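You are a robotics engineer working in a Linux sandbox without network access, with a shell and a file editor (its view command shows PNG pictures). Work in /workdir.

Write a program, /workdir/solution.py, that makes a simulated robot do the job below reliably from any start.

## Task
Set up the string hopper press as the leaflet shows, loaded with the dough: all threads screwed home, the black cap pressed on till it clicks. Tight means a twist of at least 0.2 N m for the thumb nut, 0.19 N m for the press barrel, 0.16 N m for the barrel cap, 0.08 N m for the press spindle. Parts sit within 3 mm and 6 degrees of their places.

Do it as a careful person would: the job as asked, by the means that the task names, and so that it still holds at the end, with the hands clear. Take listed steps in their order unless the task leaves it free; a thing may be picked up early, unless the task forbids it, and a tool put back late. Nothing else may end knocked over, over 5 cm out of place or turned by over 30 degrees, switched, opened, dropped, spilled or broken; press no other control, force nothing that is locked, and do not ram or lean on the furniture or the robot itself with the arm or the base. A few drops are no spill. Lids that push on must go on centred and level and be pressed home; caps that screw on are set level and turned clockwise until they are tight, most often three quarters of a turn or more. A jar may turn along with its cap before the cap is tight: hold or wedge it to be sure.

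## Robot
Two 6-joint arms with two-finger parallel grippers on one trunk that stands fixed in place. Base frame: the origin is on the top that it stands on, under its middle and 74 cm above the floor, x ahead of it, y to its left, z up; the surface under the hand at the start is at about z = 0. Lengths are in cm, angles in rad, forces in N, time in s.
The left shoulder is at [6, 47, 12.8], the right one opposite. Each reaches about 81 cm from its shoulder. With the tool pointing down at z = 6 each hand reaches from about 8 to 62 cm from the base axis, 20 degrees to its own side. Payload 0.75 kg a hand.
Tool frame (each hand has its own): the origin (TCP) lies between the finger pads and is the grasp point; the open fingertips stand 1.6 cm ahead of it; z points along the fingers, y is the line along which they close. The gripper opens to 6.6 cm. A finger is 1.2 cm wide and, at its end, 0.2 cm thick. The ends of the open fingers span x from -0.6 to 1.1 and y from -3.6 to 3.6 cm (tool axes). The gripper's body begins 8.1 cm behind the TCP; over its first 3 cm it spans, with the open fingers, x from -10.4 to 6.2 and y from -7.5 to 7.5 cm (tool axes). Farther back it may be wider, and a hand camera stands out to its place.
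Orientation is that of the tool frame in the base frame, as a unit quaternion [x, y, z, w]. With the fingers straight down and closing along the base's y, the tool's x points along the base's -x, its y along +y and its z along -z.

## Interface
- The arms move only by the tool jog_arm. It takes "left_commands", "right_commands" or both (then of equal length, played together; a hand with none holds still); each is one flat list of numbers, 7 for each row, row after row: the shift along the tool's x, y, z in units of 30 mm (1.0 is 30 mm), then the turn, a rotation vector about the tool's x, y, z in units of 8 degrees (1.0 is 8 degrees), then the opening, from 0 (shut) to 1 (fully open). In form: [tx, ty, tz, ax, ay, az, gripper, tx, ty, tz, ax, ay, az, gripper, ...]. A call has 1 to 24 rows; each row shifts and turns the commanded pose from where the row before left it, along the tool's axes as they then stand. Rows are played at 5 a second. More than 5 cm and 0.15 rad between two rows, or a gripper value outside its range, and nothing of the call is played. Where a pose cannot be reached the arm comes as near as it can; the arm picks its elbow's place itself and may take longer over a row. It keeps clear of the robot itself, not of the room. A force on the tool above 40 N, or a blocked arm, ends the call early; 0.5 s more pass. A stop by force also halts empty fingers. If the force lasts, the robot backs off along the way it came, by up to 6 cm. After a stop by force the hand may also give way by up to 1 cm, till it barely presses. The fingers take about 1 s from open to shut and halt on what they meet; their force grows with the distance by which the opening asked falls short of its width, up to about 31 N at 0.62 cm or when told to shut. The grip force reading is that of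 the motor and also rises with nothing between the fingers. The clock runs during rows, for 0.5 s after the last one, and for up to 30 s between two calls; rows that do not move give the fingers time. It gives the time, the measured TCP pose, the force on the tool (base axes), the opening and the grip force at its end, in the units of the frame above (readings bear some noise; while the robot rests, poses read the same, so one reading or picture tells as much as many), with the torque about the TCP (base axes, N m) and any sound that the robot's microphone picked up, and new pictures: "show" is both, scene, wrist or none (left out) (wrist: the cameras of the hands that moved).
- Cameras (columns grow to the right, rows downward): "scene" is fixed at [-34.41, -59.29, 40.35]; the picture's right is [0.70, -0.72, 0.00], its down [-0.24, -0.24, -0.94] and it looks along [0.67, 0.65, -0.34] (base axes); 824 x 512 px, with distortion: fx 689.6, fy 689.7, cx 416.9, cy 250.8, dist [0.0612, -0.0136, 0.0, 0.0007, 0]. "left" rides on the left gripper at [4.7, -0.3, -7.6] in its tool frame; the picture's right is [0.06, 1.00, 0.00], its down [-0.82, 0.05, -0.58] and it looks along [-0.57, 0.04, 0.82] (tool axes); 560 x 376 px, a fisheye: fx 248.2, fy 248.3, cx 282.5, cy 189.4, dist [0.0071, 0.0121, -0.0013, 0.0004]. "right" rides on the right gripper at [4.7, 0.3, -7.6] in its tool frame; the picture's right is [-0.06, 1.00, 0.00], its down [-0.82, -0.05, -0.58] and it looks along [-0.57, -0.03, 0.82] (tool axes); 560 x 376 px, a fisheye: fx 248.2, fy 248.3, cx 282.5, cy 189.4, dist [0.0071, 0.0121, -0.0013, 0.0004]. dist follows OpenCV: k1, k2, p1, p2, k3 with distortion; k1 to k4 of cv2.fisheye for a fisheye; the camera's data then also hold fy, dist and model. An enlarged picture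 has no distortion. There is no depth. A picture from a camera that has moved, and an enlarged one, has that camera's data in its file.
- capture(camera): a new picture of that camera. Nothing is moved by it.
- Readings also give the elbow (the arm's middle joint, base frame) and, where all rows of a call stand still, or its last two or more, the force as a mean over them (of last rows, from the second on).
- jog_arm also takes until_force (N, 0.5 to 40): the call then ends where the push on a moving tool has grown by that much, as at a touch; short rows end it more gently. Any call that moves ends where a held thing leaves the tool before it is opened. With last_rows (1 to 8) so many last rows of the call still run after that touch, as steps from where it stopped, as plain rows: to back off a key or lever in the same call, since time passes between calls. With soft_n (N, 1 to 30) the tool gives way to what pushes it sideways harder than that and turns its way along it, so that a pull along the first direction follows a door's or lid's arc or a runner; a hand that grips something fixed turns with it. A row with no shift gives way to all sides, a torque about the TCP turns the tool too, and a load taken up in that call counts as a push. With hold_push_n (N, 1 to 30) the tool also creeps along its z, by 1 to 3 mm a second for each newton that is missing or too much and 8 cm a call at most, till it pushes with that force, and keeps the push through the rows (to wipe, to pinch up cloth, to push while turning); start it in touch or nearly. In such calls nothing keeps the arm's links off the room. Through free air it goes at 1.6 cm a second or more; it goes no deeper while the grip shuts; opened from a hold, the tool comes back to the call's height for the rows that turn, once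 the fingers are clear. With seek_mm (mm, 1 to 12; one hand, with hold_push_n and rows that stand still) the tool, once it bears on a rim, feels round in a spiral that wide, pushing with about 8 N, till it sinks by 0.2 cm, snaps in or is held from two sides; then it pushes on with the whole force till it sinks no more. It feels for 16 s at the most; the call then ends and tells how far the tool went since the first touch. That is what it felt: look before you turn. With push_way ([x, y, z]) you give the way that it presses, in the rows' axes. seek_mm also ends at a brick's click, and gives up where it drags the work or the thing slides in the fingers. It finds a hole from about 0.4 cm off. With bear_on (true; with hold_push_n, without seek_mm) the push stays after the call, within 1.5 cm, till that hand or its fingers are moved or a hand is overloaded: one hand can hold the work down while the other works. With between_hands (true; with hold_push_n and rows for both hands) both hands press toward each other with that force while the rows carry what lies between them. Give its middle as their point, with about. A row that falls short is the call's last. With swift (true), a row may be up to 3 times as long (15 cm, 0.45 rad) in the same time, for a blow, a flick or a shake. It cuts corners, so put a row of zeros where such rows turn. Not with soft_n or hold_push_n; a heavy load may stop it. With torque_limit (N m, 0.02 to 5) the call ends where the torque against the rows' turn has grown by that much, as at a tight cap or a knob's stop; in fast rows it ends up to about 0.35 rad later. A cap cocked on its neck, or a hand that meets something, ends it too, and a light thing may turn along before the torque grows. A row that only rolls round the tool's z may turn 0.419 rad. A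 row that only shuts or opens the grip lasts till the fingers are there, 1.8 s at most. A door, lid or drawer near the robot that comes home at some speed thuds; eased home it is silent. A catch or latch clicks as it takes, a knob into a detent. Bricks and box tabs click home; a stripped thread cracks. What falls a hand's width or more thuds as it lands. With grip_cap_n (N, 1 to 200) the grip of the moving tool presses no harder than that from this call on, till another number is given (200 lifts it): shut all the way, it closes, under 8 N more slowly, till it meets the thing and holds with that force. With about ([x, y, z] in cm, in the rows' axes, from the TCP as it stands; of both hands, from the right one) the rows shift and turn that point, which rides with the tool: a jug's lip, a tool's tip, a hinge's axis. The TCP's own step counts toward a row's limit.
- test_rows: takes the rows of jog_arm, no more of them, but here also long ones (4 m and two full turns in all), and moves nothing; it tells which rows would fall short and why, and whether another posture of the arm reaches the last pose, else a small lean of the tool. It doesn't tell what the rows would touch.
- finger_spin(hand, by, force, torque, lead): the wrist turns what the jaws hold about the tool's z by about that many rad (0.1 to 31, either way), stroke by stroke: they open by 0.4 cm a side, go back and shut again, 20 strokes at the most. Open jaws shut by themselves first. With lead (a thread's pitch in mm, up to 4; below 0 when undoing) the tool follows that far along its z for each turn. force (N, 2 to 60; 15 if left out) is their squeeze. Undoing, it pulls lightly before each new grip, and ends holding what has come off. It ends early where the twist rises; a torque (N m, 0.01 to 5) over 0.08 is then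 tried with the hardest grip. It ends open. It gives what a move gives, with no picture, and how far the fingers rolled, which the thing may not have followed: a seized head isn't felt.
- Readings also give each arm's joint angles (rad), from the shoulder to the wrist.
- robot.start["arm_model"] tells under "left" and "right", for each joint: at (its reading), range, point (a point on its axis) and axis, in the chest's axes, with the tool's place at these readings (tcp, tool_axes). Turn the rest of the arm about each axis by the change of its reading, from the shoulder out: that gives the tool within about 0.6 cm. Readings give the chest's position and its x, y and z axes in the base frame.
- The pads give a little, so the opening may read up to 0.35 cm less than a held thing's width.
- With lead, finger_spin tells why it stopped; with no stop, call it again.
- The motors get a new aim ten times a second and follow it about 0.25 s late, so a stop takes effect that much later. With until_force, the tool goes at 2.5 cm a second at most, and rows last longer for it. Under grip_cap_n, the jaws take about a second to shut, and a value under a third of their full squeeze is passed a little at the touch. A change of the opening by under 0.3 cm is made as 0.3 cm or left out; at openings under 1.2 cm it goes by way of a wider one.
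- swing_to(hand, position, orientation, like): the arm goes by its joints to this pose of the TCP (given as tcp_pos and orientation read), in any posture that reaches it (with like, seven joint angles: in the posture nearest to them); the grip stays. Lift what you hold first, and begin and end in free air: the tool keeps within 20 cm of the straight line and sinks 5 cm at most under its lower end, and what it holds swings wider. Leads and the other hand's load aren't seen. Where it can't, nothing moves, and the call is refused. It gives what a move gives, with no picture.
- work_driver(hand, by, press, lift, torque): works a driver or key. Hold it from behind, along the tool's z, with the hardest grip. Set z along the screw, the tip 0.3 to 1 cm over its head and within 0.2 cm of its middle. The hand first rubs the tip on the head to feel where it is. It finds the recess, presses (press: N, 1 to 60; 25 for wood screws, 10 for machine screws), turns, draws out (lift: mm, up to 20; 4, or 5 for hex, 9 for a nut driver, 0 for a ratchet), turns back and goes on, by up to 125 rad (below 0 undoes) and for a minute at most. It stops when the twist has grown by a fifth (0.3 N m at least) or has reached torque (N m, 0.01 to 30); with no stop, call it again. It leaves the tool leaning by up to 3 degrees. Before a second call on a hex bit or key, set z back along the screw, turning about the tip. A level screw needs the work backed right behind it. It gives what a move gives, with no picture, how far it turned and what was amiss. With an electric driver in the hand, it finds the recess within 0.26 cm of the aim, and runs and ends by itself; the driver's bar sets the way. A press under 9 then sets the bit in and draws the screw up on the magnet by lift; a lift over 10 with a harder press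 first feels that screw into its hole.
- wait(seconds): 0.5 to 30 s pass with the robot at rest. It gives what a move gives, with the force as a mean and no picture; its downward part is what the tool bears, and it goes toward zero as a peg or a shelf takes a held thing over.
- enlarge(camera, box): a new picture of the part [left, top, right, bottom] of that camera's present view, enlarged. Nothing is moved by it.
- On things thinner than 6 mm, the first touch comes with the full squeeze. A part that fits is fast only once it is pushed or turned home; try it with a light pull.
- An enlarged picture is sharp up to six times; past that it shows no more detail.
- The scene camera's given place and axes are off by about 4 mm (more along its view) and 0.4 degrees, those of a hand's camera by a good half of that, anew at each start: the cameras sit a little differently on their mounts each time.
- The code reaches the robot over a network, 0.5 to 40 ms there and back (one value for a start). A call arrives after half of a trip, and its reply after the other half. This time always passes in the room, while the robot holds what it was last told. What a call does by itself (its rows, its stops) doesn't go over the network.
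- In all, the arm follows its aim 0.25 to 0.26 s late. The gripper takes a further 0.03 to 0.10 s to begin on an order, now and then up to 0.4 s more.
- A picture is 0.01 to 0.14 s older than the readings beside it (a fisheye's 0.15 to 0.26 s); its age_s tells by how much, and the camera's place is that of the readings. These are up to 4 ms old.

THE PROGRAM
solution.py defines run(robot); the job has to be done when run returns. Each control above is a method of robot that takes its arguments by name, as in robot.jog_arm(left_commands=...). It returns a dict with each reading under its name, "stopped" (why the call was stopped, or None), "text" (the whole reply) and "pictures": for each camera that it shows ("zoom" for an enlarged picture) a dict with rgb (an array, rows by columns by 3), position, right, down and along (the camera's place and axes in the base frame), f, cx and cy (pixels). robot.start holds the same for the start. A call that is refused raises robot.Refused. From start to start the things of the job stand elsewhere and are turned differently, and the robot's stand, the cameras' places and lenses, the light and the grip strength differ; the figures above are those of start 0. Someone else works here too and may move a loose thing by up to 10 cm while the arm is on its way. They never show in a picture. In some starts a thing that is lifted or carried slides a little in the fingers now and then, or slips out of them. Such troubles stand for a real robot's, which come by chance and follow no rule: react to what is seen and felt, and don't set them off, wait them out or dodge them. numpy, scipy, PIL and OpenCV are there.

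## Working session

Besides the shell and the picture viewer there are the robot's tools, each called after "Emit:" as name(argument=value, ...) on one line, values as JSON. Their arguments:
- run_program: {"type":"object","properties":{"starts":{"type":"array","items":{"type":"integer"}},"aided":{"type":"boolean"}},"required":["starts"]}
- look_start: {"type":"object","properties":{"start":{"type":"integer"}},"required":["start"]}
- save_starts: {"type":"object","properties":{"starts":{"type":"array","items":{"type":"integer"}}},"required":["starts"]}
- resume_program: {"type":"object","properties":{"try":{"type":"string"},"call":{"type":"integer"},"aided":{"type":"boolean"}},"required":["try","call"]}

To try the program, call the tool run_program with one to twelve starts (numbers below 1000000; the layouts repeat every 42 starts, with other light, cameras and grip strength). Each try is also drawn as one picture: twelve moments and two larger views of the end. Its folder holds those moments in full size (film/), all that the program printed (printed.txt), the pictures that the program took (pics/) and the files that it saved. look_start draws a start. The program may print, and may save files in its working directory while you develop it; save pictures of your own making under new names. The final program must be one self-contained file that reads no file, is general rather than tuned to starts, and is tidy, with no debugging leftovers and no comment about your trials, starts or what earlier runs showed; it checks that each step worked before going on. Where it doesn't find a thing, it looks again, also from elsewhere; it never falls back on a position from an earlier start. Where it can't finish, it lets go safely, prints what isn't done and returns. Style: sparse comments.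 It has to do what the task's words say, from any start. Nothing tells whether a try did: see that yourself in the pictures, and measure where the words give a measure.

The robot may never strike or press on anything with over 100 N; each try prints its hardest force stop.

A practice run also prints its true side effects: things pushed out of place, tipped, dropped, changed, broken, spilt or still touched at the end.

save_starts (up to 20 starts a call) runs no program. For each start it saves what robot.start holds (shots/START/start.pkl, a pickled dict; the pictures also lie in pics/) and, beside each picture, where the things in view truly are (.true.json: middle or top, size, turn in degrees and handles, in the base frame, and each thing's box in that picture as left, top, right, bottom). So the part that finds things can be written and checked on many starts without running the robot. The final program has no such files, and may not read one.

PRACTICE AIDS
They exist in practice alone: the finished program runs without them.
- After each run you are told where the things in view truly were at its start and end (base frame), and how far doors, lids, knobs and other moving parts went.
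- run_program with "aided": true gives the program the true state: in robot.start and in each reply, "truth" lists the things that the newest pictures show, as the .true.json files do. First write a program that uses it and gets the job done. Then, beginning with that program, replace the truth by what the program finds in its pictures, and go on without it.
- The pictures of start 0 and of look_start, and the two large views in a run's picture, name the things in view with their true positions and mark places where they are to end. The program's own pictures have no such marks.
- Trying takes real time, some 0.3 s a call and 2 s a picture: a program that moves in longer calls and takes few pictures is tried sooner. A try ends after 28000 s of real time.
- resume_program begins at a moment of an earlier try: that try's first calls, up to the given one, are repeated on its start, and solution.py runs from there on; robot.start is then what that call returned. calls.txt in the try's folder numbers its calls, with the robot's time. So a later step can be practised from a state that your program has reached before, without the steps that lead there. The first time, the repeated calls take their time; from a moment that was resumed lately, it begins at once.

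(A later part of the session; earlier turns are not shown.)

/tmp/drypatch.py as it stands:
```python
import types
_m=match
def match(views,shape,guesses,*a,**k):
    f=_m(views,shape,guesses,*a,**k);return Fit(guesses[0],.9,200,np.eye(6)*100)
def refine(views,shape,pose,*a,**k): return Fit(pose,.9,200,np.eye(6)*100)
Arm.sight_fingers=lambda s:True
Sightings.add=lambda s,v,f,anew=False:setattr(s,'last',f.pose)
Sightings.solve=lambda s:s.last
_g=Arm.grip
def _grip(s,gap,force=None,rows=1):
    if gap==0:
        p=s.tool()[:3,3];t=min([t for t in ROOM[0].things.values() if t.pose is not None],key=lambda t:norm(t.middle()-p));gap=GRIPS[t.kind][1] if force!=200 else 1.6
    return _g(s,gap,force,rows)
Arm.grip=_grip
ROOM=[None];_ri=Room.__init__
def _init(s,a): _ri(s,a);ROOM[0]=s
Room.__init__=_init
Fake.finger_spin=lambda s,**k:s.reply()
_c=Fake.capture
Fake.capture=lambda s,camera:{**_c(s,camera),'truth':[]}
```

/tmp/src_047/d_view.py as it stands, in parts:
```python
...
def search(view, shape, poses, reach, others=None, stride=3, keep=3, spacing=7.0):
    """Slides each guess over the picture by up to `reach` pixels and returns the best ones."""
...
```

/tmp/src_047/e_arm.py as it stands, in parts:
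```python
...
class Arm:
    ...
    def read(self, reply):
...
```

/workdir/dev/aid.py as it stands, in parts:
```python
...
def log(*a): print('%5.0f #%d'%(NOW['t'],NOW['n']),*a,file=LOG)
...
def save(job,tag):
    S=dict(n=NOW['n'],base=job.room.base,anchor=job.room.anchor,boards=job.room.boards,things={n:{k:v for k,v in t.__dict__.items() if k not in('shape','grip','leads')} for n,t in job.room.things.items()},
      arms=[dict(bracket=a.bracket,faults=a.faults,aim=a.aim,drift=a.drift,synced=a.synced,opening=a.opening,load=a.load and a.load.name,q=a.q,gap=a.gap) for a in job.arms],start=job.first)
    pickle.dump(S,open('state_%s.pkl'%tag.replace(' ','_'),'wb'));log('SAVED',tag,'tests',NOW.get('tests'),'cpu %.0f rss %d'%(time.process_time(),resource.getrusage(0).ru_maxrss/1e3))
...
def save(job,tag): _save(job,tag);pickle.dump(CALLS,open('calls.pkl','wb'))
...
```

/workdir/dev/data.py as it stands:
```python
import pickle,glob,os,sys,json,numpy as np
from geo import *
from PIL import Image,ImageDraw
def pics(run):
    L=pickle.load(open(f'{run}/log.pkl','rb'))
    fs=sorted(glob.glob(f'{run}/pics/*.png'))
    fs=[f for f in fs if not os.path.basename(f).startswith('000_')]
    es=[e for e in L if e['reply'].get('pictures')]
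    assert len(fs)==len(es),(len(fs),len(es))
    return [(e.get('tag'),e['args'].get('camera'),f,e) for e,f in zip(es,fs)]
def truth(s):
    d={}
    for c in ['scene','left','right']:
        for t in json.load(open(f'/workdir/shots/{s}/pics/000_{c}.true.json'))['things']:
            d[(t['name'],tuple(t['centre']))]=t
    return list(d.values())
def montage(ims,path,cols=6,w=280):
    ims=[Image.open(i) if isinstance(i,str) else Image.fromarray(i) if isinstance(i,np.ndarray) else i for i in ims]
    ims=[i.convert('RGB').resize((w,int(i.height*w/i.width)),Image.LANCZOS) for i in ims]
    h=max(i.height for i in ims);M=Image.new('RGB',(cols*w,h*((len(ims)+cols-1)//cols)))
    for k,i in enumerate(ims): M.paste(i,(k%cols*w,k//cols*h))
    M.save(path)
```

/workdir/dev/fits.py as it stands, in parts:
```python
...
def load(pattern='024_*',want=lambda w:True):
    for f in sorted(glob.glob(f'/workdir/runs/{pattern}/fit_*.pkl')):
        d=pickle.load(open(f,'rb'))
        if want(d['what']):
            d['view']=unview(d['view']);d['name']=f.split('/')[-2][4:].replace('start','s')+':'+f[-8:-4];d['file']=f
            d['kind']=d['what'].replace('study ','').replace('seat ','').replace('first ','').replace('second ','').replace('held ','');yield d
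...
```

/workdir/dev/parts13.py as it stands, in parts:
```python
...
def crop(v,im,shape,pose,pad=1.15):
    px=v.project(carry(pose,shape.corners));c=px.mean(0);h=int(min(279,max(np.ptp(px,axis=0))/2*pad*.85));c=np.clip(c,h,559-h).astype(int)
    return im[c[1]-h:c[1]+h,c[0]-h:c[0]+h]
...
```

```bash
cd /workdir; python - <<'E'
from PIL import Image
ims=[Image.open(f'runs/047_start{s}/film.png').crop((0,600,640,1000)) for s in (5,18,430,457)]
o=Image.new('RGB',(1280,800))
for i,m in enumerate(ims):o.paste(m,(i%2*640,i//2*400))
o.save('/tmp/ends047.png')
E
sed -n 2535,2575p solution.py; sed -n 2660,2730p solution.py
```

```text
        if not plan:
            thing.seat, thing.leeway = step.home, min(thing.leeway + 0.2, 0.6)
            return
        _, arm, grasp, goal = plan
        try:
            hands.take(arm, thing, GRIPS[thing.kind], grasp, 0.8)
            self.eyes.station(arm)
            goal = room.base @ step.home
            goal = goal @ unspun(goal, arm.tool() @ thing.in_hand)
            hands.lower(arm, goal, [step.entry + 0.25])
            hands.sink(arm, goal, step.entry)
        finally:
            if arm.load:
                hands.release(arm)
        thing.seat = step.home
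        hands.back_off(arm)

    def turn_home(self, step):
        """Puts an open hand straight over a part that sits on its thread, and screws it down."""
        room, thing, options = self.room, self.room.things[step.name], []
        poses = righted(thing.pose) @ grasps(thing.grip, [0])[0][:24]
        for arm in self.arms:
            q, cost = self.hands.costs(arm, poses, 3.5)
            cost += 9 * (room.clearance(arm, q, HAND_BALLS, Shape(*room.fixed()), links=False) < 1.5)
            options += [(c + abs(joints[5] - np.pi + STROKE), arm, pose) for joints, c, pose in zip(q, cost, poses)]
        cost, arm, pose = min(options, key=lambda option: option[0])
        if not np.isfinite(cost):
            raise Trouble(f"no arm can turn the {thing.name}")
        room.make_way(arm)
        arm.grip(approach_gap(thing.grip), 200)
        room.travel(arm, arm.solve(pose @ shift(z=-2.5))[0])
        arm.rest()
        self.eyes.station(arm)
        self.hands.screw(arm, thing, room.base @ step.home)

    def misfit(self, step, home, seat):
        """How far a part is from sitting right, as a share of what is allowed."""
        thing = self.room.things[step.name]
        off, yaw = carry(inverse(home) @ seat, thing.shape.middle) - thing.shape.middle, turn_vector(unspun(home, seat))[2]
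        yaw = wrap(yaw, 2 * np.pi / FOLDS[thing.kind]) if thing.kind in FOLDS and thing.kind != "spindle" else 0
        faults = (norm(off[:2]) / (0.2 if step.entry < 0.5 else 0.3 if step.entry < 0.9 else 0.5),
        step = self.left()[0]
        thing = things[step.name]
        if thing.misses > 1 and thing.turns <= 0:
            thing.lose()
        if thing.seat is None and step.name == "saucer" and things["bridge"].done:
            self.shuffle(thing, step)
        elif thing.seat is None:
            holder = next((arm for arm in self.arms if arm.load), None)
            self.insert(holder or self.fetch(thing, step), step)
        if thing.kind in THREADS and not thing.tight:
            self.verify(step)
            self.turn_home(step)
        self.verify(step)
        thing.done = True

    def persist(self, action, tries):
        """Tries an action again after each trouble; a load that has failed twice is taken anew."""
        failures = 0
        for attempt in range(tries):
            try:
                if attempt:
                    self.recover(failures > 1)
                    failures *= any(arm.load for arm in self.arms)
                return action()
            except Exception as trouble:
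                failures += any(arm.load is not None for arm in self.arms)
                if attempt == tries - 1 or isinstance(trouble, Hopeless):
                    raise
                print(f"Trying again, since {trouble}.")

    def finish(self):
        """Puts down whatever is still held and takes the hands away."""
        for action in (lambda: self.recover(True), lambda: self.room.make_way(None)):
            try:
                action()
            except Exception as trouble:
                print("While clearing away:", trouble)


def run(robot):
    job = Job(robot)
    try:
        job.persist(job.get_bearings, 3)
        job.persist(lambda: bring_base(job.room, job.eyes), 4)
        for _ in range(3 * len(STEPS)):
            if job.left():
                job.persist(job.advance, 14)
    except Exception as trouble:
        print(f"Stopped: {trouble}.")
    job.finish()
    print("Not in place: " + ", ".join(step.name for step in job.left()) if job.left() else "The press is set up.")
```

View /tmp/ends047.png

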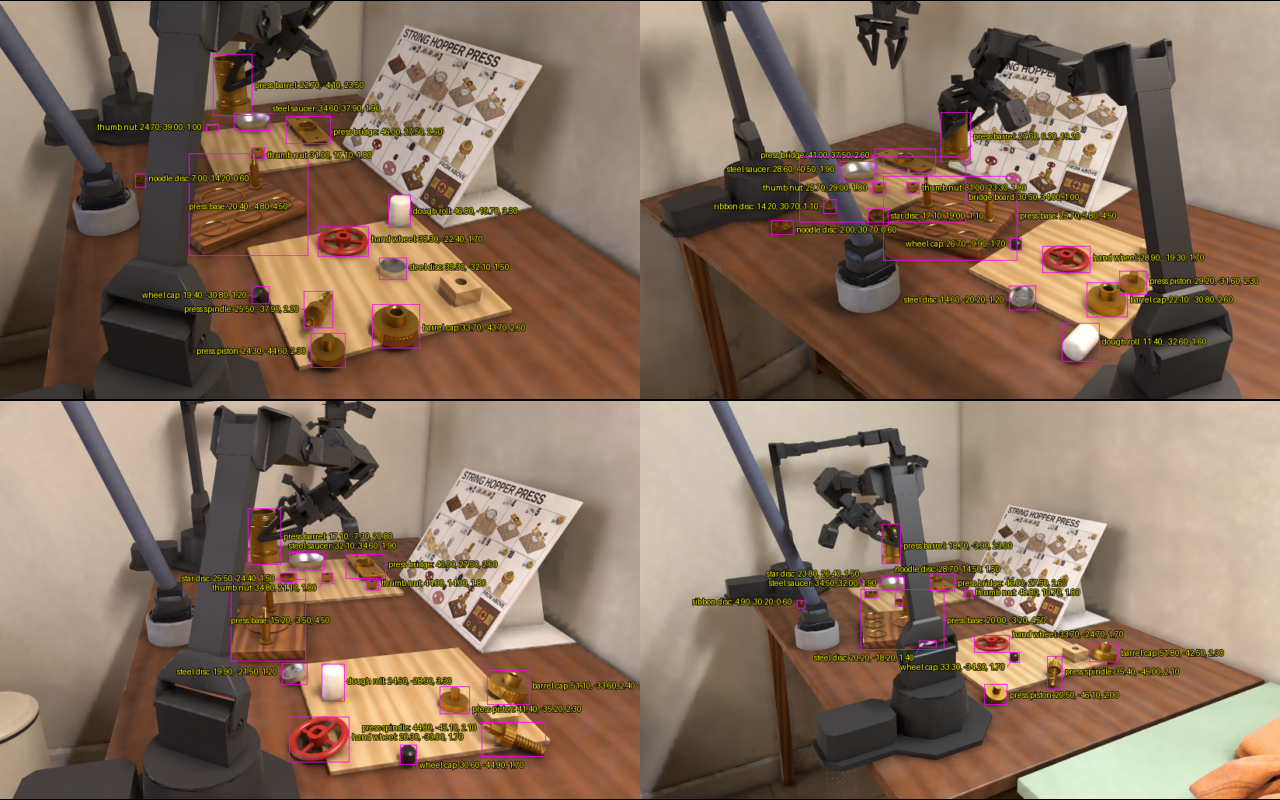

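```bash
cd /workdir; sed -n 44,72p runs/047_start12/log.txt | cut -c1-260; sed -n 250,272p runs/047_start12/calls.txt | cut -c1-200; ls runs/047_start12/film runs/047_start12/pics | head -80 | tr '\n' ' '; python - <<'E'
import pickle
c=pickle.load(open('runs/047_start12/calls.pkl','rb'))
print(type(c),len(c))
for i in range(len(c)):
    x=c[i]
    s=str(x)
    if i in range(0,2): print(s[:500])
E
```

```text
  250 #176 station l 0.67 n431 [ 0.14 -0.07  0.07] [-0.  -0.   0.1] ERR [-0.19 -0.1   0.01] tilt 0/0 dyaw 0
  261 #182 pull l off [-1.12  0.08 -0.11] [-0.  -0.4  1. ] gap 1.57 sq 0.0 F [ 8. -8.  0.]
  271 #189 station l 0.73 n468 [ 0.2   0.12 -0.14] [ 0.1 -0.   1.8] ERR [-0.19  0.09 -0.14] tilt 0/0 dyaw 1
  278 #191 ===== barrel
  278 #191 SAVED barrel tests None cpu 73 rss 424
  289 #199 study barrel r 0.37 n606 [ 0.1  -0.07  0.37] [-0.9 -0.1  0. ] ERR [-0.01  0.01 -0.04] tilt 95/94
  321 #228 found barrel 1.50 [ 41. -17.   3.] ERR [ 0.03  0.07 -0.17] tilt 93/94
  321 #228 looks 6 cpu 79
  331 #236 study barrel r 0.51 n710 [-0.04 -0.01 -0.04] [  2.1 -12.3   0.6] ERR [-0.    0.06 -0.17] tilt 93/94
  343 #241 barrel l 0.69 n378 [ 0.06  0.28 -0.02] [-0.6 -0.1  0.4] ERR [ 0.03  0.34 -0.23] tilt 94/94
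  355 #252 settled l off [-0.03 -0.    0.04] [-0.8  0.2 -0. ] gap 6.06 sq 0.0 F [-1.  1. -2.]
  355 #253 rested l off [-0.11  0.04 -0.09] [-1.   0.  -0.2] gap 6.06 sq 0.0 F [ 2. -3. -2.]
  357 #254 grip l off [-0.07  0.1  -0.16] [-1.   0.2 -0.1] gap 4.69 sq 0.0 F [ 3. -5. -1.]
  360 #256   !! stopped in row 2 (left hand): the force on the tool passed its limit at 40 N (the readings []
  360 #256 TROUBLE the left arm was stopped: stopped in row 2 (left hand): the force on the tool passed its limit at 40 N (the re 
  363 #259 held barrel l 0.65 n296 [-0.26 -0.01  0.02] [ 0.  -1.7  0.6] 
  363 #259 held barrel l 0.64 n296 [-0.26 -0.01  0.02] [ 0.1 -1.7  0.5] 
  366 #261   !! stopped in row 7 (left hand): the arm was blocked; the commanded pose is now the measured  []
  366 #261 TROUBLE the left arm was stopped: stopped in row 7 (left hand): the arm was blocked; the commanded pose is now the mea 
  370 #264   !! stopped in row 6 (left hand): the force on the tool passed its limit at 40 N (the readings []
  370 #264 TROUBLE the left arm was stopped: stopped in row 6 (left hand): the force on the tool passed its limit at 40 N (the re 
  374 #267   !! stopped in row 6 (left hand): the force on the tool passed its limit at 40 N (the readings []
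  374 #267 TROUBLE the left arm was stopped: stopped in row 6 (left hand): the force on the tool passed its limit at 40 N (the re 
  379 #270   !! stopped in row 7 (left hand): the force on the tool passed its limit at 40 N (the readings []
  379 #270 TROUBLE the left arm was stopped: stopped in row 7 (left hand): the force on the tool passed its limit at 40 N (the re 
  394 #278 down l off [-0.08  0.02  0.27] [-0.5 -0.3 -0.1] gap 4.69 sq 0.0 F [1. 1. 5.]
  412 #290 study star disc l 0.69 n400 [-0.03  0.33  0.04] [ 0.1 -0.  -0.1] ERR [-0.37 -0.14  0.01] tilt 0/0 dyaw 1
  418 #291 TROUBLE the star disc has come off the press 
  418 #291 verify l [100.45   6.7    0.03   3.31] [-14.74 -13.65  -2.01]
250 352.7 s jog_arm
251 353.7 s jog_arm
252 354.6 s jog_arm
253 355.3 s jog_arm
254 356.6 s jog_arm
255 358.5 s jog_arm
256 360.0 s jog_arm
257 362.0 s jog_arm
258 362.7 s jog_arm
259 362.7 s enlarge
260 363.6 s swing_to
261 365.5 s jog_arm
262 367.4 s jog_arm
263 368.3 s swing_to
264 369.9 s jog_arm
265 371.9 s jog_arm
266 372.7 s swing_to
267 374.4 s jog_arm
268 376.3 s jog_arm
269 377.1 s swing_to
270 379.0 s jog_arm
271 380.3 s jog_arm
272 381.1 s swing_to
runs/047_start12/film: 00_0s.png 01_27s.png 02_62s.png 03_94s.png 04_125s.png 05_161s.png 06_240s.png 07_305s.png 08_381s.png 09_477s.png 10_626s.png 11_753s.png  runs/047_start12/pics: 000_left.json 000_left.png 000_right.json 000_right.png 000_scene.json 000_scene.png 009_left.json 009_left.png 010_zoom.json 010_zoom.png 011_zoom.json 011_zoom.png 016_right.json 016_right.png 017_zoom.json 017_zoom.png 018_zoom.json 018_zoom.png 019_left.json 019_left.png 020_right.json 020_right.png 025_left.json 025_left.png 030_left.json 030_left.png 034_left.json 034_left.png 038_left.json 038_left.png 043_left.json 043_left.png 047_left.json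 047_left.png 052_left.json 052_left.png 060_right.json 060_right.png 064_right.json 064_right.png 067_right.json 067_right.png 071_right.json 071_right.png 076_right.json 076_right.png 080_right.json 080_right.png 086_left.json 086_left.png 087_zoom.json 087_zoom.png 088_zoom.json 088_zoom.png 089_zoom.json 089_zoom.png 090_zoom.json 090_zoom.png 091_zoom.json 091_zoom.png 092_zoom.json 092_zoom.png 096_left.json 096_left.png 097_zoom.json <class 'list'> 317
(1, 'left', 'travel', array([-9.05382882e-01,  3.22828515e-01,  1.02958176e+00,  2.71710784e-04,
        1.80272575e+00, -9.02000000e-01]), array([-9.05147669e-01,  3.22742649e-01,  1.02968603e+00, -1.62524423e-03,
        1.80087097e+00, -9.02000000e-01]), array([ 4.8, -5.4,  3.6]), array([0., 0., 0., 0., 0., 0.]), 6.59)
(2, 'left', 'follow', array([-9.05382882e-01,  3.02837738e-01,  1.02258176e+00,  2.71710784e-04,
        1.80272575e+00, -9.02000000e-01]), array([-0.20118588, -0.03640735,  1.46842244,  0.00189329,  1.70294042,
       -0.199     ]), array([ 9.1, -2.9,  6.2]), array([0., 0., 0., 0., 0., 0.]), 6.59)
```

```bash
cd /workdir; python dev/mont.py 3 426 047_start12:236,241,259 2>&1 | tail -3; cat dev/mont.py | head -20
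```

```text
import sys,glob;sys.path.insert(0,'/workdir/dev')
from data import montage
# usage: mont.py cols width file...   (run:NN = fit picture at call NN, run:pNN = program picture)
fs=[]
for a in sys.argv[3:]:
    if ':' in a:
        r,ns=a.split(':')
        for n in ns.split(','):
            if n[0]=='p': fs.append(sorted(glob.glob(f'/workdir/runs/{r}/pics/*.png'),key=lambda f:int(f.split('/')[-1].split('_')[0]))[int(n[1:])])
            else: fs.append(f'/workdir/runs/{r}/fit_{int(n):04d}.jpg')
    else: fs.append(a)
montage(fs,'/tmp/m.png',int(sys.argv[1]),int(sys.argv[2]))
```

```bash
cd /workdir; python - <<'E'
import pickle,numpy as np
np.set_printoptions(precision=2,suppress=True,linewidth=200)
c=pickle.load(open('runs/047_start12/calls.pkl','rb'))
for x in c:
    if 248<=x[0]<=280: print(x[0],x[1],x[2],'aim',x[3],'q',x[4],'F',x[5],x[7])
E
python dev/mont.py 2 640 047_start12:241,259 runs/047_start12/film/08_381s.png runs/047_start12/film/07_305s.png; sed -n 1015,1200p solution.py
```

```text
248 left settle aim [-0.93  1.    0.94 -1.3   0.53  1.45] q [-0.93  1.    0.96 -1.31  0.53  1.47] F [-10.6  11.6   3.6] 6.06
249 left settle aim [-0.93  1.01  0.92 -1.29  0.53  1.44] q [-0.93  1.    0.96 -1.3   0.53  1.46] F [ 5.8 -7.8 -1.6] 6.06
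250 left settle aim [-0.93  0.98  0.94 -1.29  0.53  1.43] q [-0.93  1.    0.96 -1.29  0.53  1.45] F [ 0.4 -1.2 -0.5] 6.06
251 left settle aim [-0.93  0.98  0.93 -1.28  0.53  1.42] q [-0.93  1.    0.96 -1.3   0.53  1.44] F [-3.5  3.2 -1.2] 6.06
252 left settle aim [-0.93  0.98  0.92 -1.29  0.53  1.42] q [-0.93  1.    0.96 -1.31  0.53  1.45] F [-0.7  0.8 -2.2] 6.06
253 left rest aim [-0.93  0.98  0.92 -1.28  0.53  1.41] q [-0.93  1.    0.97 -1.33  0.53  1.48] F [ 2.2 -3.  -2.4] 6.06
254 left grip aim [-0.93  0.98  0.94 -1.3   0.53  1.44] q [-0.93  1.    0.97 -1.33  0.53  1.48] F [ 3.   -4.51 -0.56] 4.69
255 left follow aim [-0.93  0.98  0.94 -1.3   0.53  1.44] q [-0.93  0.99  0.97 -1.26  0.54  1.4 ] F [ 13.5 -19.7 -13.9] 4.69
256 left settle aim [-0.93  0.88  0.93 -1.24  0.55  1.36] q [-0.93  0.99  0.98 -1.28  0.54  1.42] F [-0.3  0.7  1.3] 4.69
257 left follow aim [-0.93  0.99  0.98 -1.28  0.54  1.42] q [-0.93  0.98  0.97 -1.22  0.55  1.35] F [ 11.  -16.6 -17.7] 4.69
258 left rest aim [-0.93  0.88  0.97 -1.23  0.55  1.35] q [-0.93  0.98  0.97 -1.21  0.55  1.34] F [-1.4  1.4 -8.6] 4.69
260 left travel aim [-0.93  0.94  0.97 -1.22  0.55  1.35] q [-0.93  0.98  0.97 -1.22  0.55  1.35] F [ 9.1 -9.9 -4.7] 4.69
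261 left follow aim [-0.93  0.94  0.96 -1.21  0.55  1.34] q [-0.93  0.97  0.95 -1.04  0.61  1.12] F [-0.9  0.9 -2. ] 4.69
262 left follow aim [-0.93  0.97  0.95 -1.04  0.61  1.12] q [-0.93  0.97  0.92 -0.99  0.64  1.05] F [ 12.4 -16.6 -15.7] 4.69
263 left travel aim [-0.93  0.87  0.92 -0.99  0.64  1.06] q [-0.93  0.97  0.93 -0.99  0.64  1.06] F [  8.1 -11.   -4.5] 4.69
264 left follow aim [-0.93  0.92  0.92 -0.99  0.64  1.05] q [-0.93  0.96  0.93 -0.98  0.64  1.06] F [-1.8  3.  -3. ] 4.69
265 left follow aim [-0.93  0.96  0.93 -0.98  0.64  1.06] q [-0.93  0.96  0.92 -0.94  0.67  1.01] F [  8.1 -11.4 -16. ] 4.69
266 left travel aim [-0.93  0.86  0.91 -0.93  0.67  1.  ] q [-0.93  0.96  0.92 -0.94  0.67  1.02] F [  8.3 -11.1  -4.7] 4.69
267 left follow aim [-0.93  0.91  0.91 -0.94  0.67  1.01] q [-0.93  0.95  0.93 -0.93  0.67  1.02] F [-2.   2.8 -2.6] 4.69
268 left follow aim [-0.93  0.95  0.93 -0.93  0.67  1.02] q [-0.93  0.95  0.91 -0.9   0.7   0.97] F [  8.7 -12.  -15.3] 4.69
269 left travel aim [-0.93  0.85  0.9  -0.88  0.7   0.96] q [-0.93  0.95  0.92 -0.89  0.7   0.98] F [  9.3 -11.9  -3.9] 4.69
270 left follow aim [-0.93  0.9   0.91 -0.9   0.7   0.97] q [-0.93  0.93  0.92 -0.88  0.7   0.98] F [-5.5  7.5 -2. ] 4.69
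271 left follow aim [-0.93  0.93  0.92 -0.88  0.7   0.98] q [-0.93  0.93  0.9  -0.86  0.72  0.95] F [  5.6  -7.3 -13.1] 4.69
272 left travel aim [-0.93  0.85  0.9  -0.86  0.72  0.95] q [-0.93  0.93  0.9  -0.86  0.72  0.96] F [ 5.5 -8.3 -4. ] 4.69
273 left follow aim [-0.93  0.88  0.9  -0.86  0.72  0.95] q [-0.89  0.57  1.34 -0.44  0.67 -1.51] F [  8.3 -10.7  -5.2] 4.69
274 left follow aim [-0.88  0.51  1.33 -0.44  0.67 -1.53] q [-0.87  0.47  1.51 -0.26  0.65 -2.54] F [ 5.7 -7.3 -6.3] 4.69
275 left rest aim [-0.87  0.42  1.51 -0.27  0.64 -2.55] q [-0.87  0.47  1.52 -0.26  0.65 -2.54] F [ 4.9 -5.5 -4.2] 4.69
276 left follow aim [-0.87  0.43  1.51 -0.26  0.65 -2.54] q [-0.87  0.49  1.54 -0.29  0.6  -2.52] F [ 1.9 -1.3  0.7] 4.69
277 left settle aim [-0.87  0.48  1.53 -0.29  0.6  -2.51] q [-0.87  0.49  1.54 -0.29  0.61 -2.52] F [-6.1  5.2 -3.7] 4.69
278 left follow aim [-0.87  0.48  1.52 -0.29  0.61 -2.52] q [-0.87  0.5   1.55 -0.31  0.58 -2.5 ] F [0.6 0.9 5. ] 4.69
279 left rest aim [-0.87  0.5   1.54 -0.31  0.58 -2.5 ] q [-0.87  0.5   1.55 -0.31  0.58 -2.5 ] F [ 7.7 -8.2 -3.9] 4.69
280 left grip aim [-0.87  0.46  1.54 -0.31  0.58 -2.5 ] q [-0.87  0.5   1.55 -0.31  0.58 -2.5 ] F [ 7.5  -8.2  -2.24] 6.1
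    points = np.concatenate([shape.edges(shape.middle + 40 * unit(way), spacing)[0]
                             for way in ((1, 0.1, 0.5), (-1, 0.1, -0.5), (0.1, 1, -0.5), (0.1, -1, 0.5))])
    points = points[np.unique(np.round(points / spacing * 1.5), axis=0, return_index=True)[1]]
    return np.c_[points, np.zeros(len(points))]


BOARDS = [Block((20.5, 20, 0), (50.5, 48, 0.9)), Block((20.5, -35, 0), (50.5, -8, 0.9))]
RESTS = [Shape(*[Block((42.7, y - 0.4, 0.9), (49.3, y + 0.4, 1.9)) for y in (32.6, 42.6)]),
         Shape(Block((43.3, -32.35, 0.9), (47.4, -28.25, 3.3)))]
BACK_WALL = Block((74.8, -90, 0), (90, 90, 99))
# the leaflet tips over at a touch and its place is known only roughly, so its upper part gets a wide berth
LEAFLET, LEAFLET_BERTH = Block((0, -22.3, 0), (12, 22.3, 29)), Block((-3.2, -25.5, 6), (14, 25.5, 35))
WALLS = Shape(Block((-60, 67.9, 0), (90, 90, 99)), BACK_WALL,
              *[(block, shift(53.8, 6.4) @ spin(35 * DEG, Y)) for block in (LEAFLET, LEAFLET_BERTH)])
POLE = Shape(Lathe([(0, 0), (5.6, 0), (5.6, 5), (4.2, 5), (4.2, 11), (0, 11)]),
             (Lathe([(0, 0), (2.6, 0), (2.6, 70), (0, 70)]), shift(z=9) @ spin(-15 * DEG, Y)))
ARM_FOOT = Shape(Lathe([(0, 0), (7.3, 0), (7.3, 8.3), (6.2, 9), (6.2, 15), (0, 17)]), Block((-20, -5, 0), (0, 5, 6)),
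                 *[(Block((-10.3, -4.3, 0), (10.3, 4.3, 1.05)), spin(k * np.pi / 4)) for k in range(4)])


class Thing:
    """A part: loose at `pose`, in a hand at `in_hand`, or on the base at `seat`."""

    def __init__(self, name, kind):
        self.name, self.kind, self.shape, self.grip = name, kind, SHAPES[kind], GRIPS[kind]
        self.pose = self.in_hand = self.seat = self.leads = None
        self.handled = self.fallen = self.shifted = self.tight = self.done = False
        self.searches = self.hunts = self.misses = self.slides = self.rejections = self.leeway = self.turns = 0
        self.last, self.stops = np.array([30.0, 0, 0]), []

    def proof(self, sure=False):
        """The score that a fit must reach; less once a search has borne the place out."""
        faint = self.kind in ("nut", "spindle")
        return (0.33 if faint else 0.5) if sure else max((0.28 if faint else 0.38) - 0.06 * self.searches, 0.2)

    def lose(self, place=None):
        self.last = place if place is not None else self.last if self.pose is None else self.middle()
        self.pose = self.seat = None

    def solid(self):
        return self.shape.placed(self.pose)

    def middle(self):
        return carry(self.pose, self.shape.middle)


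class Room:
    """All that the arms must keep clear of."""

    def __init__(self, arms):
        self.arms, self.things, self.anchor, self.base = arms, {}, shift(-5, -10), None
        self.boards = [self.anchor] * 2
        self.unseen = [Block((0, -60, 0), (58, 60, 10))]
        self.trunk = POLE + Shape(*[piece for arm in arms
                                    for piece in ARM_FOOT.placed(frame(p=arm.shoulder * (1, 1, 0))).pieces])

    def set_base(self, pose):
        self.base = pose
        for thing in self.things.values():
            if thing.seat is not None:
                thing.pose = pose @ thing.seat

    def handled(self, kind):
        """Whether a loose part of this kind has been in a hand, and so may lie in any way."""
        return any(thing.handled and thing.kind == kind and thing.seat is None for thing in self.things.values())

    def assembly(self, skip=()):
        """The parts that sit on the base, and their shape together with the base's own fittings."""
        seated = [thing for thing in self.things.values() if thing.seat is not None and thing not in skip]
        return seated, Shape(*BASE.pieces, *[piece for thing in seated for piece in thing.shape.placed(thing.seat).pieces])

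    def loose(self, skip=()):
        pieces = [piece for thing in self.things.values() if thing not in skip and thing.pose is not None
                  for piece in thing.solid().pieces]
        if self.base is not None and "base" not in skip:
            pieces += (BASE + PLATE_SOLID).placed(self.base).pieces
        return pieces

    def fixed(self):
        return self.trunk.pieces + WALLS.placed(self.anchor).pieces

    def rests(self):
        return [piece for rest, M in zip(RESTS, self.boards) for piece in rest.placed(M).pieces]

    def solids(self, skip=()):
        return Shape(*self.fixed(), *zip(BOARDS, self.boards), *self.rests(), *self.loose(skip), *self.unseen)

    def link_balls(self, arm, q):
        q = arm.true_joints(q)
        _, elbow, wrist = arm.bare(q)
        balls = [(arm.shoulder + s * (elbow - arm.shoulder), 5.0) for s in (0.5, 0.67, 0.84, 1)]
        # the upper arm ends in a wide box behind the elbow
        balls += [(arm.shoulder + about_z(q[:, 0]) @ about_y(q[:, 1]) @ (0, y, 30), 2.5) for y in (-3.2, 3.2)]
        balls += [(elbow + s * (wrist - elbow), 3.8) for s in (0.17, 0.34, 0.5, 0.67, 0.84)]
        return np.stack([np.c_[centre, np.full(len(q), r + arm.berth)] for centre, r in balls], 1)

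    def clearance(self, arm, q, balls, solids, most=2.5, links=True):
        """How far the hand (and the arm) stays from everything, for each set of joints."""
        q = np.atleast_2d(q)
        M = arm.tool(q)
        placed = np.einsum("nij,bj->nbi", M[:, :3, :3], balls[:, :3]) + M[:, None, :3, 3]
        placed = np.concatenate([placed, np.broadcast_to(balls[:, 3:], placed.shape[:2] + (1,))], 2)
        if links:
            placed = np.concatenate([placed, self.link_balls(arm, q)], 1)
        flat = placed.reshape(-1, 4)
        room = np.minimum(solids.distance(flat[:, :3], flat[:, 3] + most), flat[:, 2]) - flat[:, 3]
        room = room.reshape(len(q), -1).min(1)
        if links:
            upper = unit(arm.bare(q)[1] - arm.shoulder)[:, None]
            own = placed[:, np.flatnonzero(balls[:, 3] > 1.2)] - np.r_[arm.shoulder, 0]
            along = np.clip((own[..., :3] * upper).sum(2, keepdims=True), 0, UPPER_ARM)
            room = np.minimum(room, (norm(own[..., :3] - along * upper, axis=2) - own[..., 3] - 4.0).min(1))
        for other in self.arms:
            if other is not arm and links:
                M = other.tool()
                theirs = np.r_[self.link_balls(other, other.q[None])[0],
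                               [(*carry(M, (x, 0, z)), r) for x, z, r in ((0, -3, 6), (-2, -11, 10), (0, -19, 4))]]
                big = placed[:, placed[0, :, 3] > 1.2][:, :, None]
                room = np.minimum(room, (norm(big[..., :3] - theirs[:, :3], axis=3) - big[..., 3] - theirs[:, 3]).min((1, 2)))
        return room

    def allowed(self, arm, path, stray=0.0):
        """The robot keeps wide of its own body, so near it the robot is asked."""
        path = np.atleast_2d(path)
        points = np.concatenate([carry(M, np.r_[HAND_BALLS[:, :3], [Z]]) for M in arm.tool(path)])
        near = np.flatnonzero(self.trunk.distance(points, 7.5).reshape(len(path), -1).min(1) < 7.5)
        return not len(near) or arm.permits(path[near[::-1 - len(near) // 14][::-1]], stray)

    def body(self, arm, gap=None):
        balls = hand_balls(arm.gap if gap is None else gap)
        if arm.load:
            own = surface_balls(arm.load.shape)
            balls = np.r_[balls, np.c_[carry(arm.load.in_hand, own[:, :3]), own[:, 3]]]
        return balls

    def route(self, arm, goal, margin):
        """Joint waypoints to a goal that keep a margin from everything."""
        balls, solids = self.body(arm), self.solids()
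        ends = np.array([arm.q, goal])
        tight = np.minimum(self.clearance(arm, ends, balls, solids), margin) - 0.15

        def span(a, b):
            return norm((a - b) * LEVERS, axis=-1)

        def free(a, b):
            q = np.linspace(a, b, 2 + int(span(a, b) / 1.5))
            need = np.minimum(margin, np.minimum(*[t + 0.055 * margin ** 2 * span(q, end) for t, end in zip(tight, ends)]))
            return (all((self.clearance(arm, q[k::3], balls, solids) >= need[k::3]).all() for k in range(min(3, len(q))))
                    and self.allowed(arm, q[1:]))

        def raised(q):
            M = arm.tool(q)
            lifts = [moved(M, height * way) for height in (3, 6, 10, 15, 21) for way in (Z, -M[:3, 2])]
            solved, reached = arm.solve(lifts)
            bent = [q - np.array([0, a, b, 0, c, 0]) for a, b, c in
                    ((0.12, 0, 0), (0.3, 0, 0), (0.5, 0, 0), (0.3, -0.3, 0), (0.5, -0.4, 0), (0, 0.3, -0.3), (0, 0.6, -0.6))]
            return [q] + [w for w in [*solved[reached], *bent] if (w > LOWEST).all() and (w < HIGHEST).all()]

        if free(arm.q, goal):
            return [goal]
        outs, ins, known = raised(arm.q), raised(goal), {}
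        middle = np.array([0, 0.05, 1.35, 0, 1.74, 0]) + (arm.q + goal) / 2 * (1, 0, 0, 0, 0, 1)
        ways = [[a, b] for a in outs for b in ins] + [[a, middle, b] for a in outs for b in ins]
        for way in sorted(ways, key=lambda w: sum(map(span, [arm.q] + w, w + [goal]))):
            legs = list(zip([arm.q] + way, way + [goal]))
            for a, b in [legs[0], legs[-1]] + legs[1:-1]:
                key = a.tobytes() + b.tobytes()
                if key not in known:
                    known[key] = free(a, b)
                if not known[key]:
                    break
            else:
                return way + [goal]
        return None

    def travel(self, arm, goal, speed=3.0):
        arm.sync()
        for margin in (2.2, 1.5, 0.7)[not arm.load:] if goal is not None else ():
            path = self.route(arm, goal, margin)
            if path:
                return arm.follow(path, min(speed, 1.5) if arm.load and arm.q[1] > 0.6 else speed)
        raise Trouble("no free way for the arm")

    def withdraw(self, arm):
        """Backs straight out of a tight place: up with a load, else along the fingers."""
        straight, out = Z if arm.load else -arm.tool()[:3, 2], heading(arm.q[0])
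```

View /tmp/m.png

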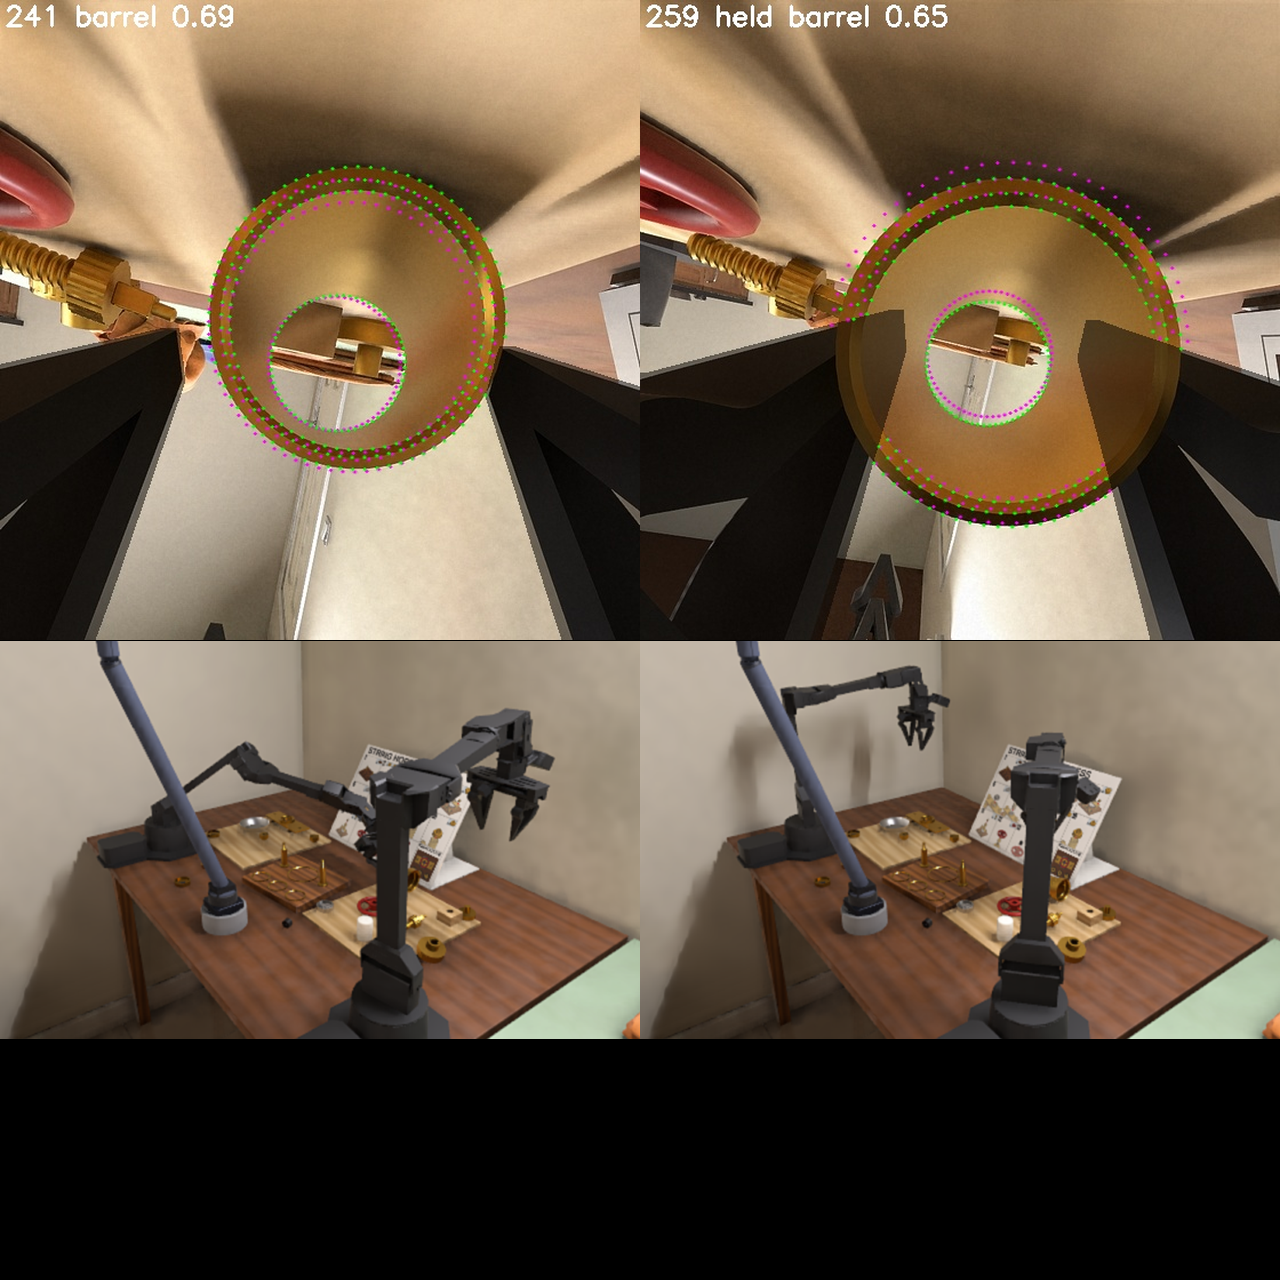

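```bash
cd /workdir; cat dev/leaf.py; sed -n 1,12p dev/dry.py | cut -c1-200; grep -n "LEAFLET\|WALLS" src/*.py | cut -c1-170; python - <<'E'
import pickle,numpy as np,re,glob
np.set_printoptions(precision=2,suppress=True,linewidth=200)
for r in ['046_start461','047_start461']+[d.split('/')[1] for d in sorted(glob.glob('runs/*_start12'))]:
    try:
        L=open(f'runs/{r}/log.txt').read().split('\n')
        c=pickle.load(open(f'runs/{r}/calls.pkl','rb'))
    except Exception as e:
        print(r,e);continue
    i=[k for k,l in enumerate(L) if l.endswith('===== barrel')]
    if not i: print(r,'no barrel');continue
    g=[l for l in L[i[0]:] if ' grip ' in l][0]
    n=int(re.search(r'#(\d+)',g).group(1))
    print(r,g[:60])
    for x in c:
        if n<=x[0]<=n+9: print('   ',x[0],x[1],x[2],'q',x[4],'F',x[5])
E
```

```text
_s2=Finder.survey
def _s3(s):
    _s2(s);t=s.room.things['barrel'];R=about_z(-5*DEG)@turn(Y*93.6*DEG)
    t.pose=frame(R,np.array((47.8,-25.1,3.5))-R@t.shape.middle)
if globals().get('LYING',1): Finder.survey=_s3
_f=Arm.follow
def fo(arm,path,*a,**k):
    room=NOW['job'].room
    if not room.unseen:
        leaf=Shape((Block((0,-21,0),(.6,21,32.7)),room.anchor@shift(52.35,6.0)@spin(36*DEG,Y)))
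        q=np.concatenate([np.linspace(u,v,12) for u,v in zip([arm.q]+list(path),path)]);M=arm.tool(q)
        B=room.body(arm);P=np.array([carry(m,B[:,:3]) for m in M]);d=(leaf.distance(P.reshape(-1,3),8.).reshape(len(q),-1)-B[:,3])
        L=room.link_balls(arm,q);dl=(leaf.distance(L[...,:3].reshape(-1,3),10.).reshape(len(q),-1)-L[...,3]).min()
        if min(d.min(),dl)<2.0:
            i,j=np.unravel_index(d.argmin(),d.shape)
            print(NOW['n'],arm.hand,arm.load and arm.load.name,sys._getframe(1).f_code.co_name,len(path),'to',M[-1,:3,3].round(),'hand %.1f at'%d.min(),P[i,j].round(),B[j].round(),'links %.1f'%dl)
    return _f(arm,path,*a,**k)
Arm.follow=fo
_tk=Hands.take
def tk(s,arm,thing,grip,grasp,*a):
    if thing.name=='barrel': M=thing.pose@grasp@arm.mount;print('barrel cam',M[:3,3],M[:3,2],'tool z',(thing.pose@grasp)[:3,2])
    return _tk(s,arm,thing,grip,grasp,*a)
Hands.take=tk
import sys;sys.path.insert(0,'/workdir/dev')
from fake import *
os.makedirs('/tmp/w',exist_ok=True);os.chdir('/tmp/w')
for f in sorted(glob.glob('/workdir/src/*.py')): exec(compile(open(f).read(),f,'exec'))
for f in ['dev/aid.py','dev/drypatch.py']+sys.argv[2:]: exec(compile(open('/workdir/'+f).read(),f,'exec'))
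for n in map(int,sys.argv[1].split(',')):
    LOG=open(f'/tmp/w/log{n}.txt','w',buffering=1);TRUTH.clear()
    r=Fake(n);t=time.time();run(r);print('start',n,'sim',round(r.t),'calls',r.calls,'pics',r.pictures,'cpu',round(time.time()-t,1),flush=True)
src/f_room.py:40:LEAFLET, LEAFLET_BERTH = Block((0, -22.3, 0), (12, 22.3, 29)), Block((-3.2, -25.5, 6), (14, 25.5, 35))
src/f_room.py:41:WALLS = Shape(Block((-60, 67.9, 0), (90, 90, 99)), BACK_WALL,
src/f_room.py:42:              *[(block, shift(53.8, 6.4) @ spin(35 * DEG, Y)) for block in (LEAFLET, LEAFLET_BERTH)])
src/f_room.py:108:        return self.trunk.pieces + WALLS.placed(self.anchor).pieces
src/g_spot.py:268:        unreal = BACK_WALL, LEAFLET_BERTH, PLATE_SOLID.pieces[0][0]
046_start461 [Errno 2] No such file or directory: 'runs/046_start461/log.txt'
047_start461   308 #211 grip r off [ 0.02 -0.02  0.05] [ 0.1 -0.4  0.2] g
012_start12 [Errno 2] No such file or directory: 'runs/012_start12/log.txt'
023_start12 [Errno 2] No such file or directory: 'runs/023_start12/calls.pkl'
027_start12 [Errno 2] No such file or directory: 'runs/027_start12/calls.pkl'
047_start12   357 #254 grip l off [-0.07  0.1  -0.16] [-1.   0.2 -0.1] g
    254 left grip q [-0.93  1.    0.97 -1.33  0.53  1.48] F [ 3.   -4.51 -0.56]
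    255 left follow q [-0.93  0.99  0.97 -1.26  0.54  1.4 ] F [ 13.5 -19.7 -13.9]
    256 left settle q [-0.93  0.99  0.98 -1.28  0.54  1.42] F [-0.3  0.7  1.3]
    257 left follow q [-0.93  0.98  0.97 -1.22  0.55  1.35] F [ 11.  -16.6 -17.7]
    258 left rest q [-0.93  0.98  0.97 -1.21  0.55  1.34] F [-1.4  1.4 -8.6]
    260 left travel q [-0.93  0.98  0.97 -1.22  0.55  1.35] F [ 9.1 -9.9 -4.7]
    261 left follow q [-0.93  0.97  0.95 -1.04  0.61  1.12] F [-0.9  0.9 -2. ]
    262 left follow q [-0.93  0.97  0.92 -0.99  0.64  1.05] F [ 12.4 -16.6 -15.7]
    263 left travel q [-0.93  0.97  0.93 -0.99  0.64  1.06] F [  8.1 -11.   -4.5]
```

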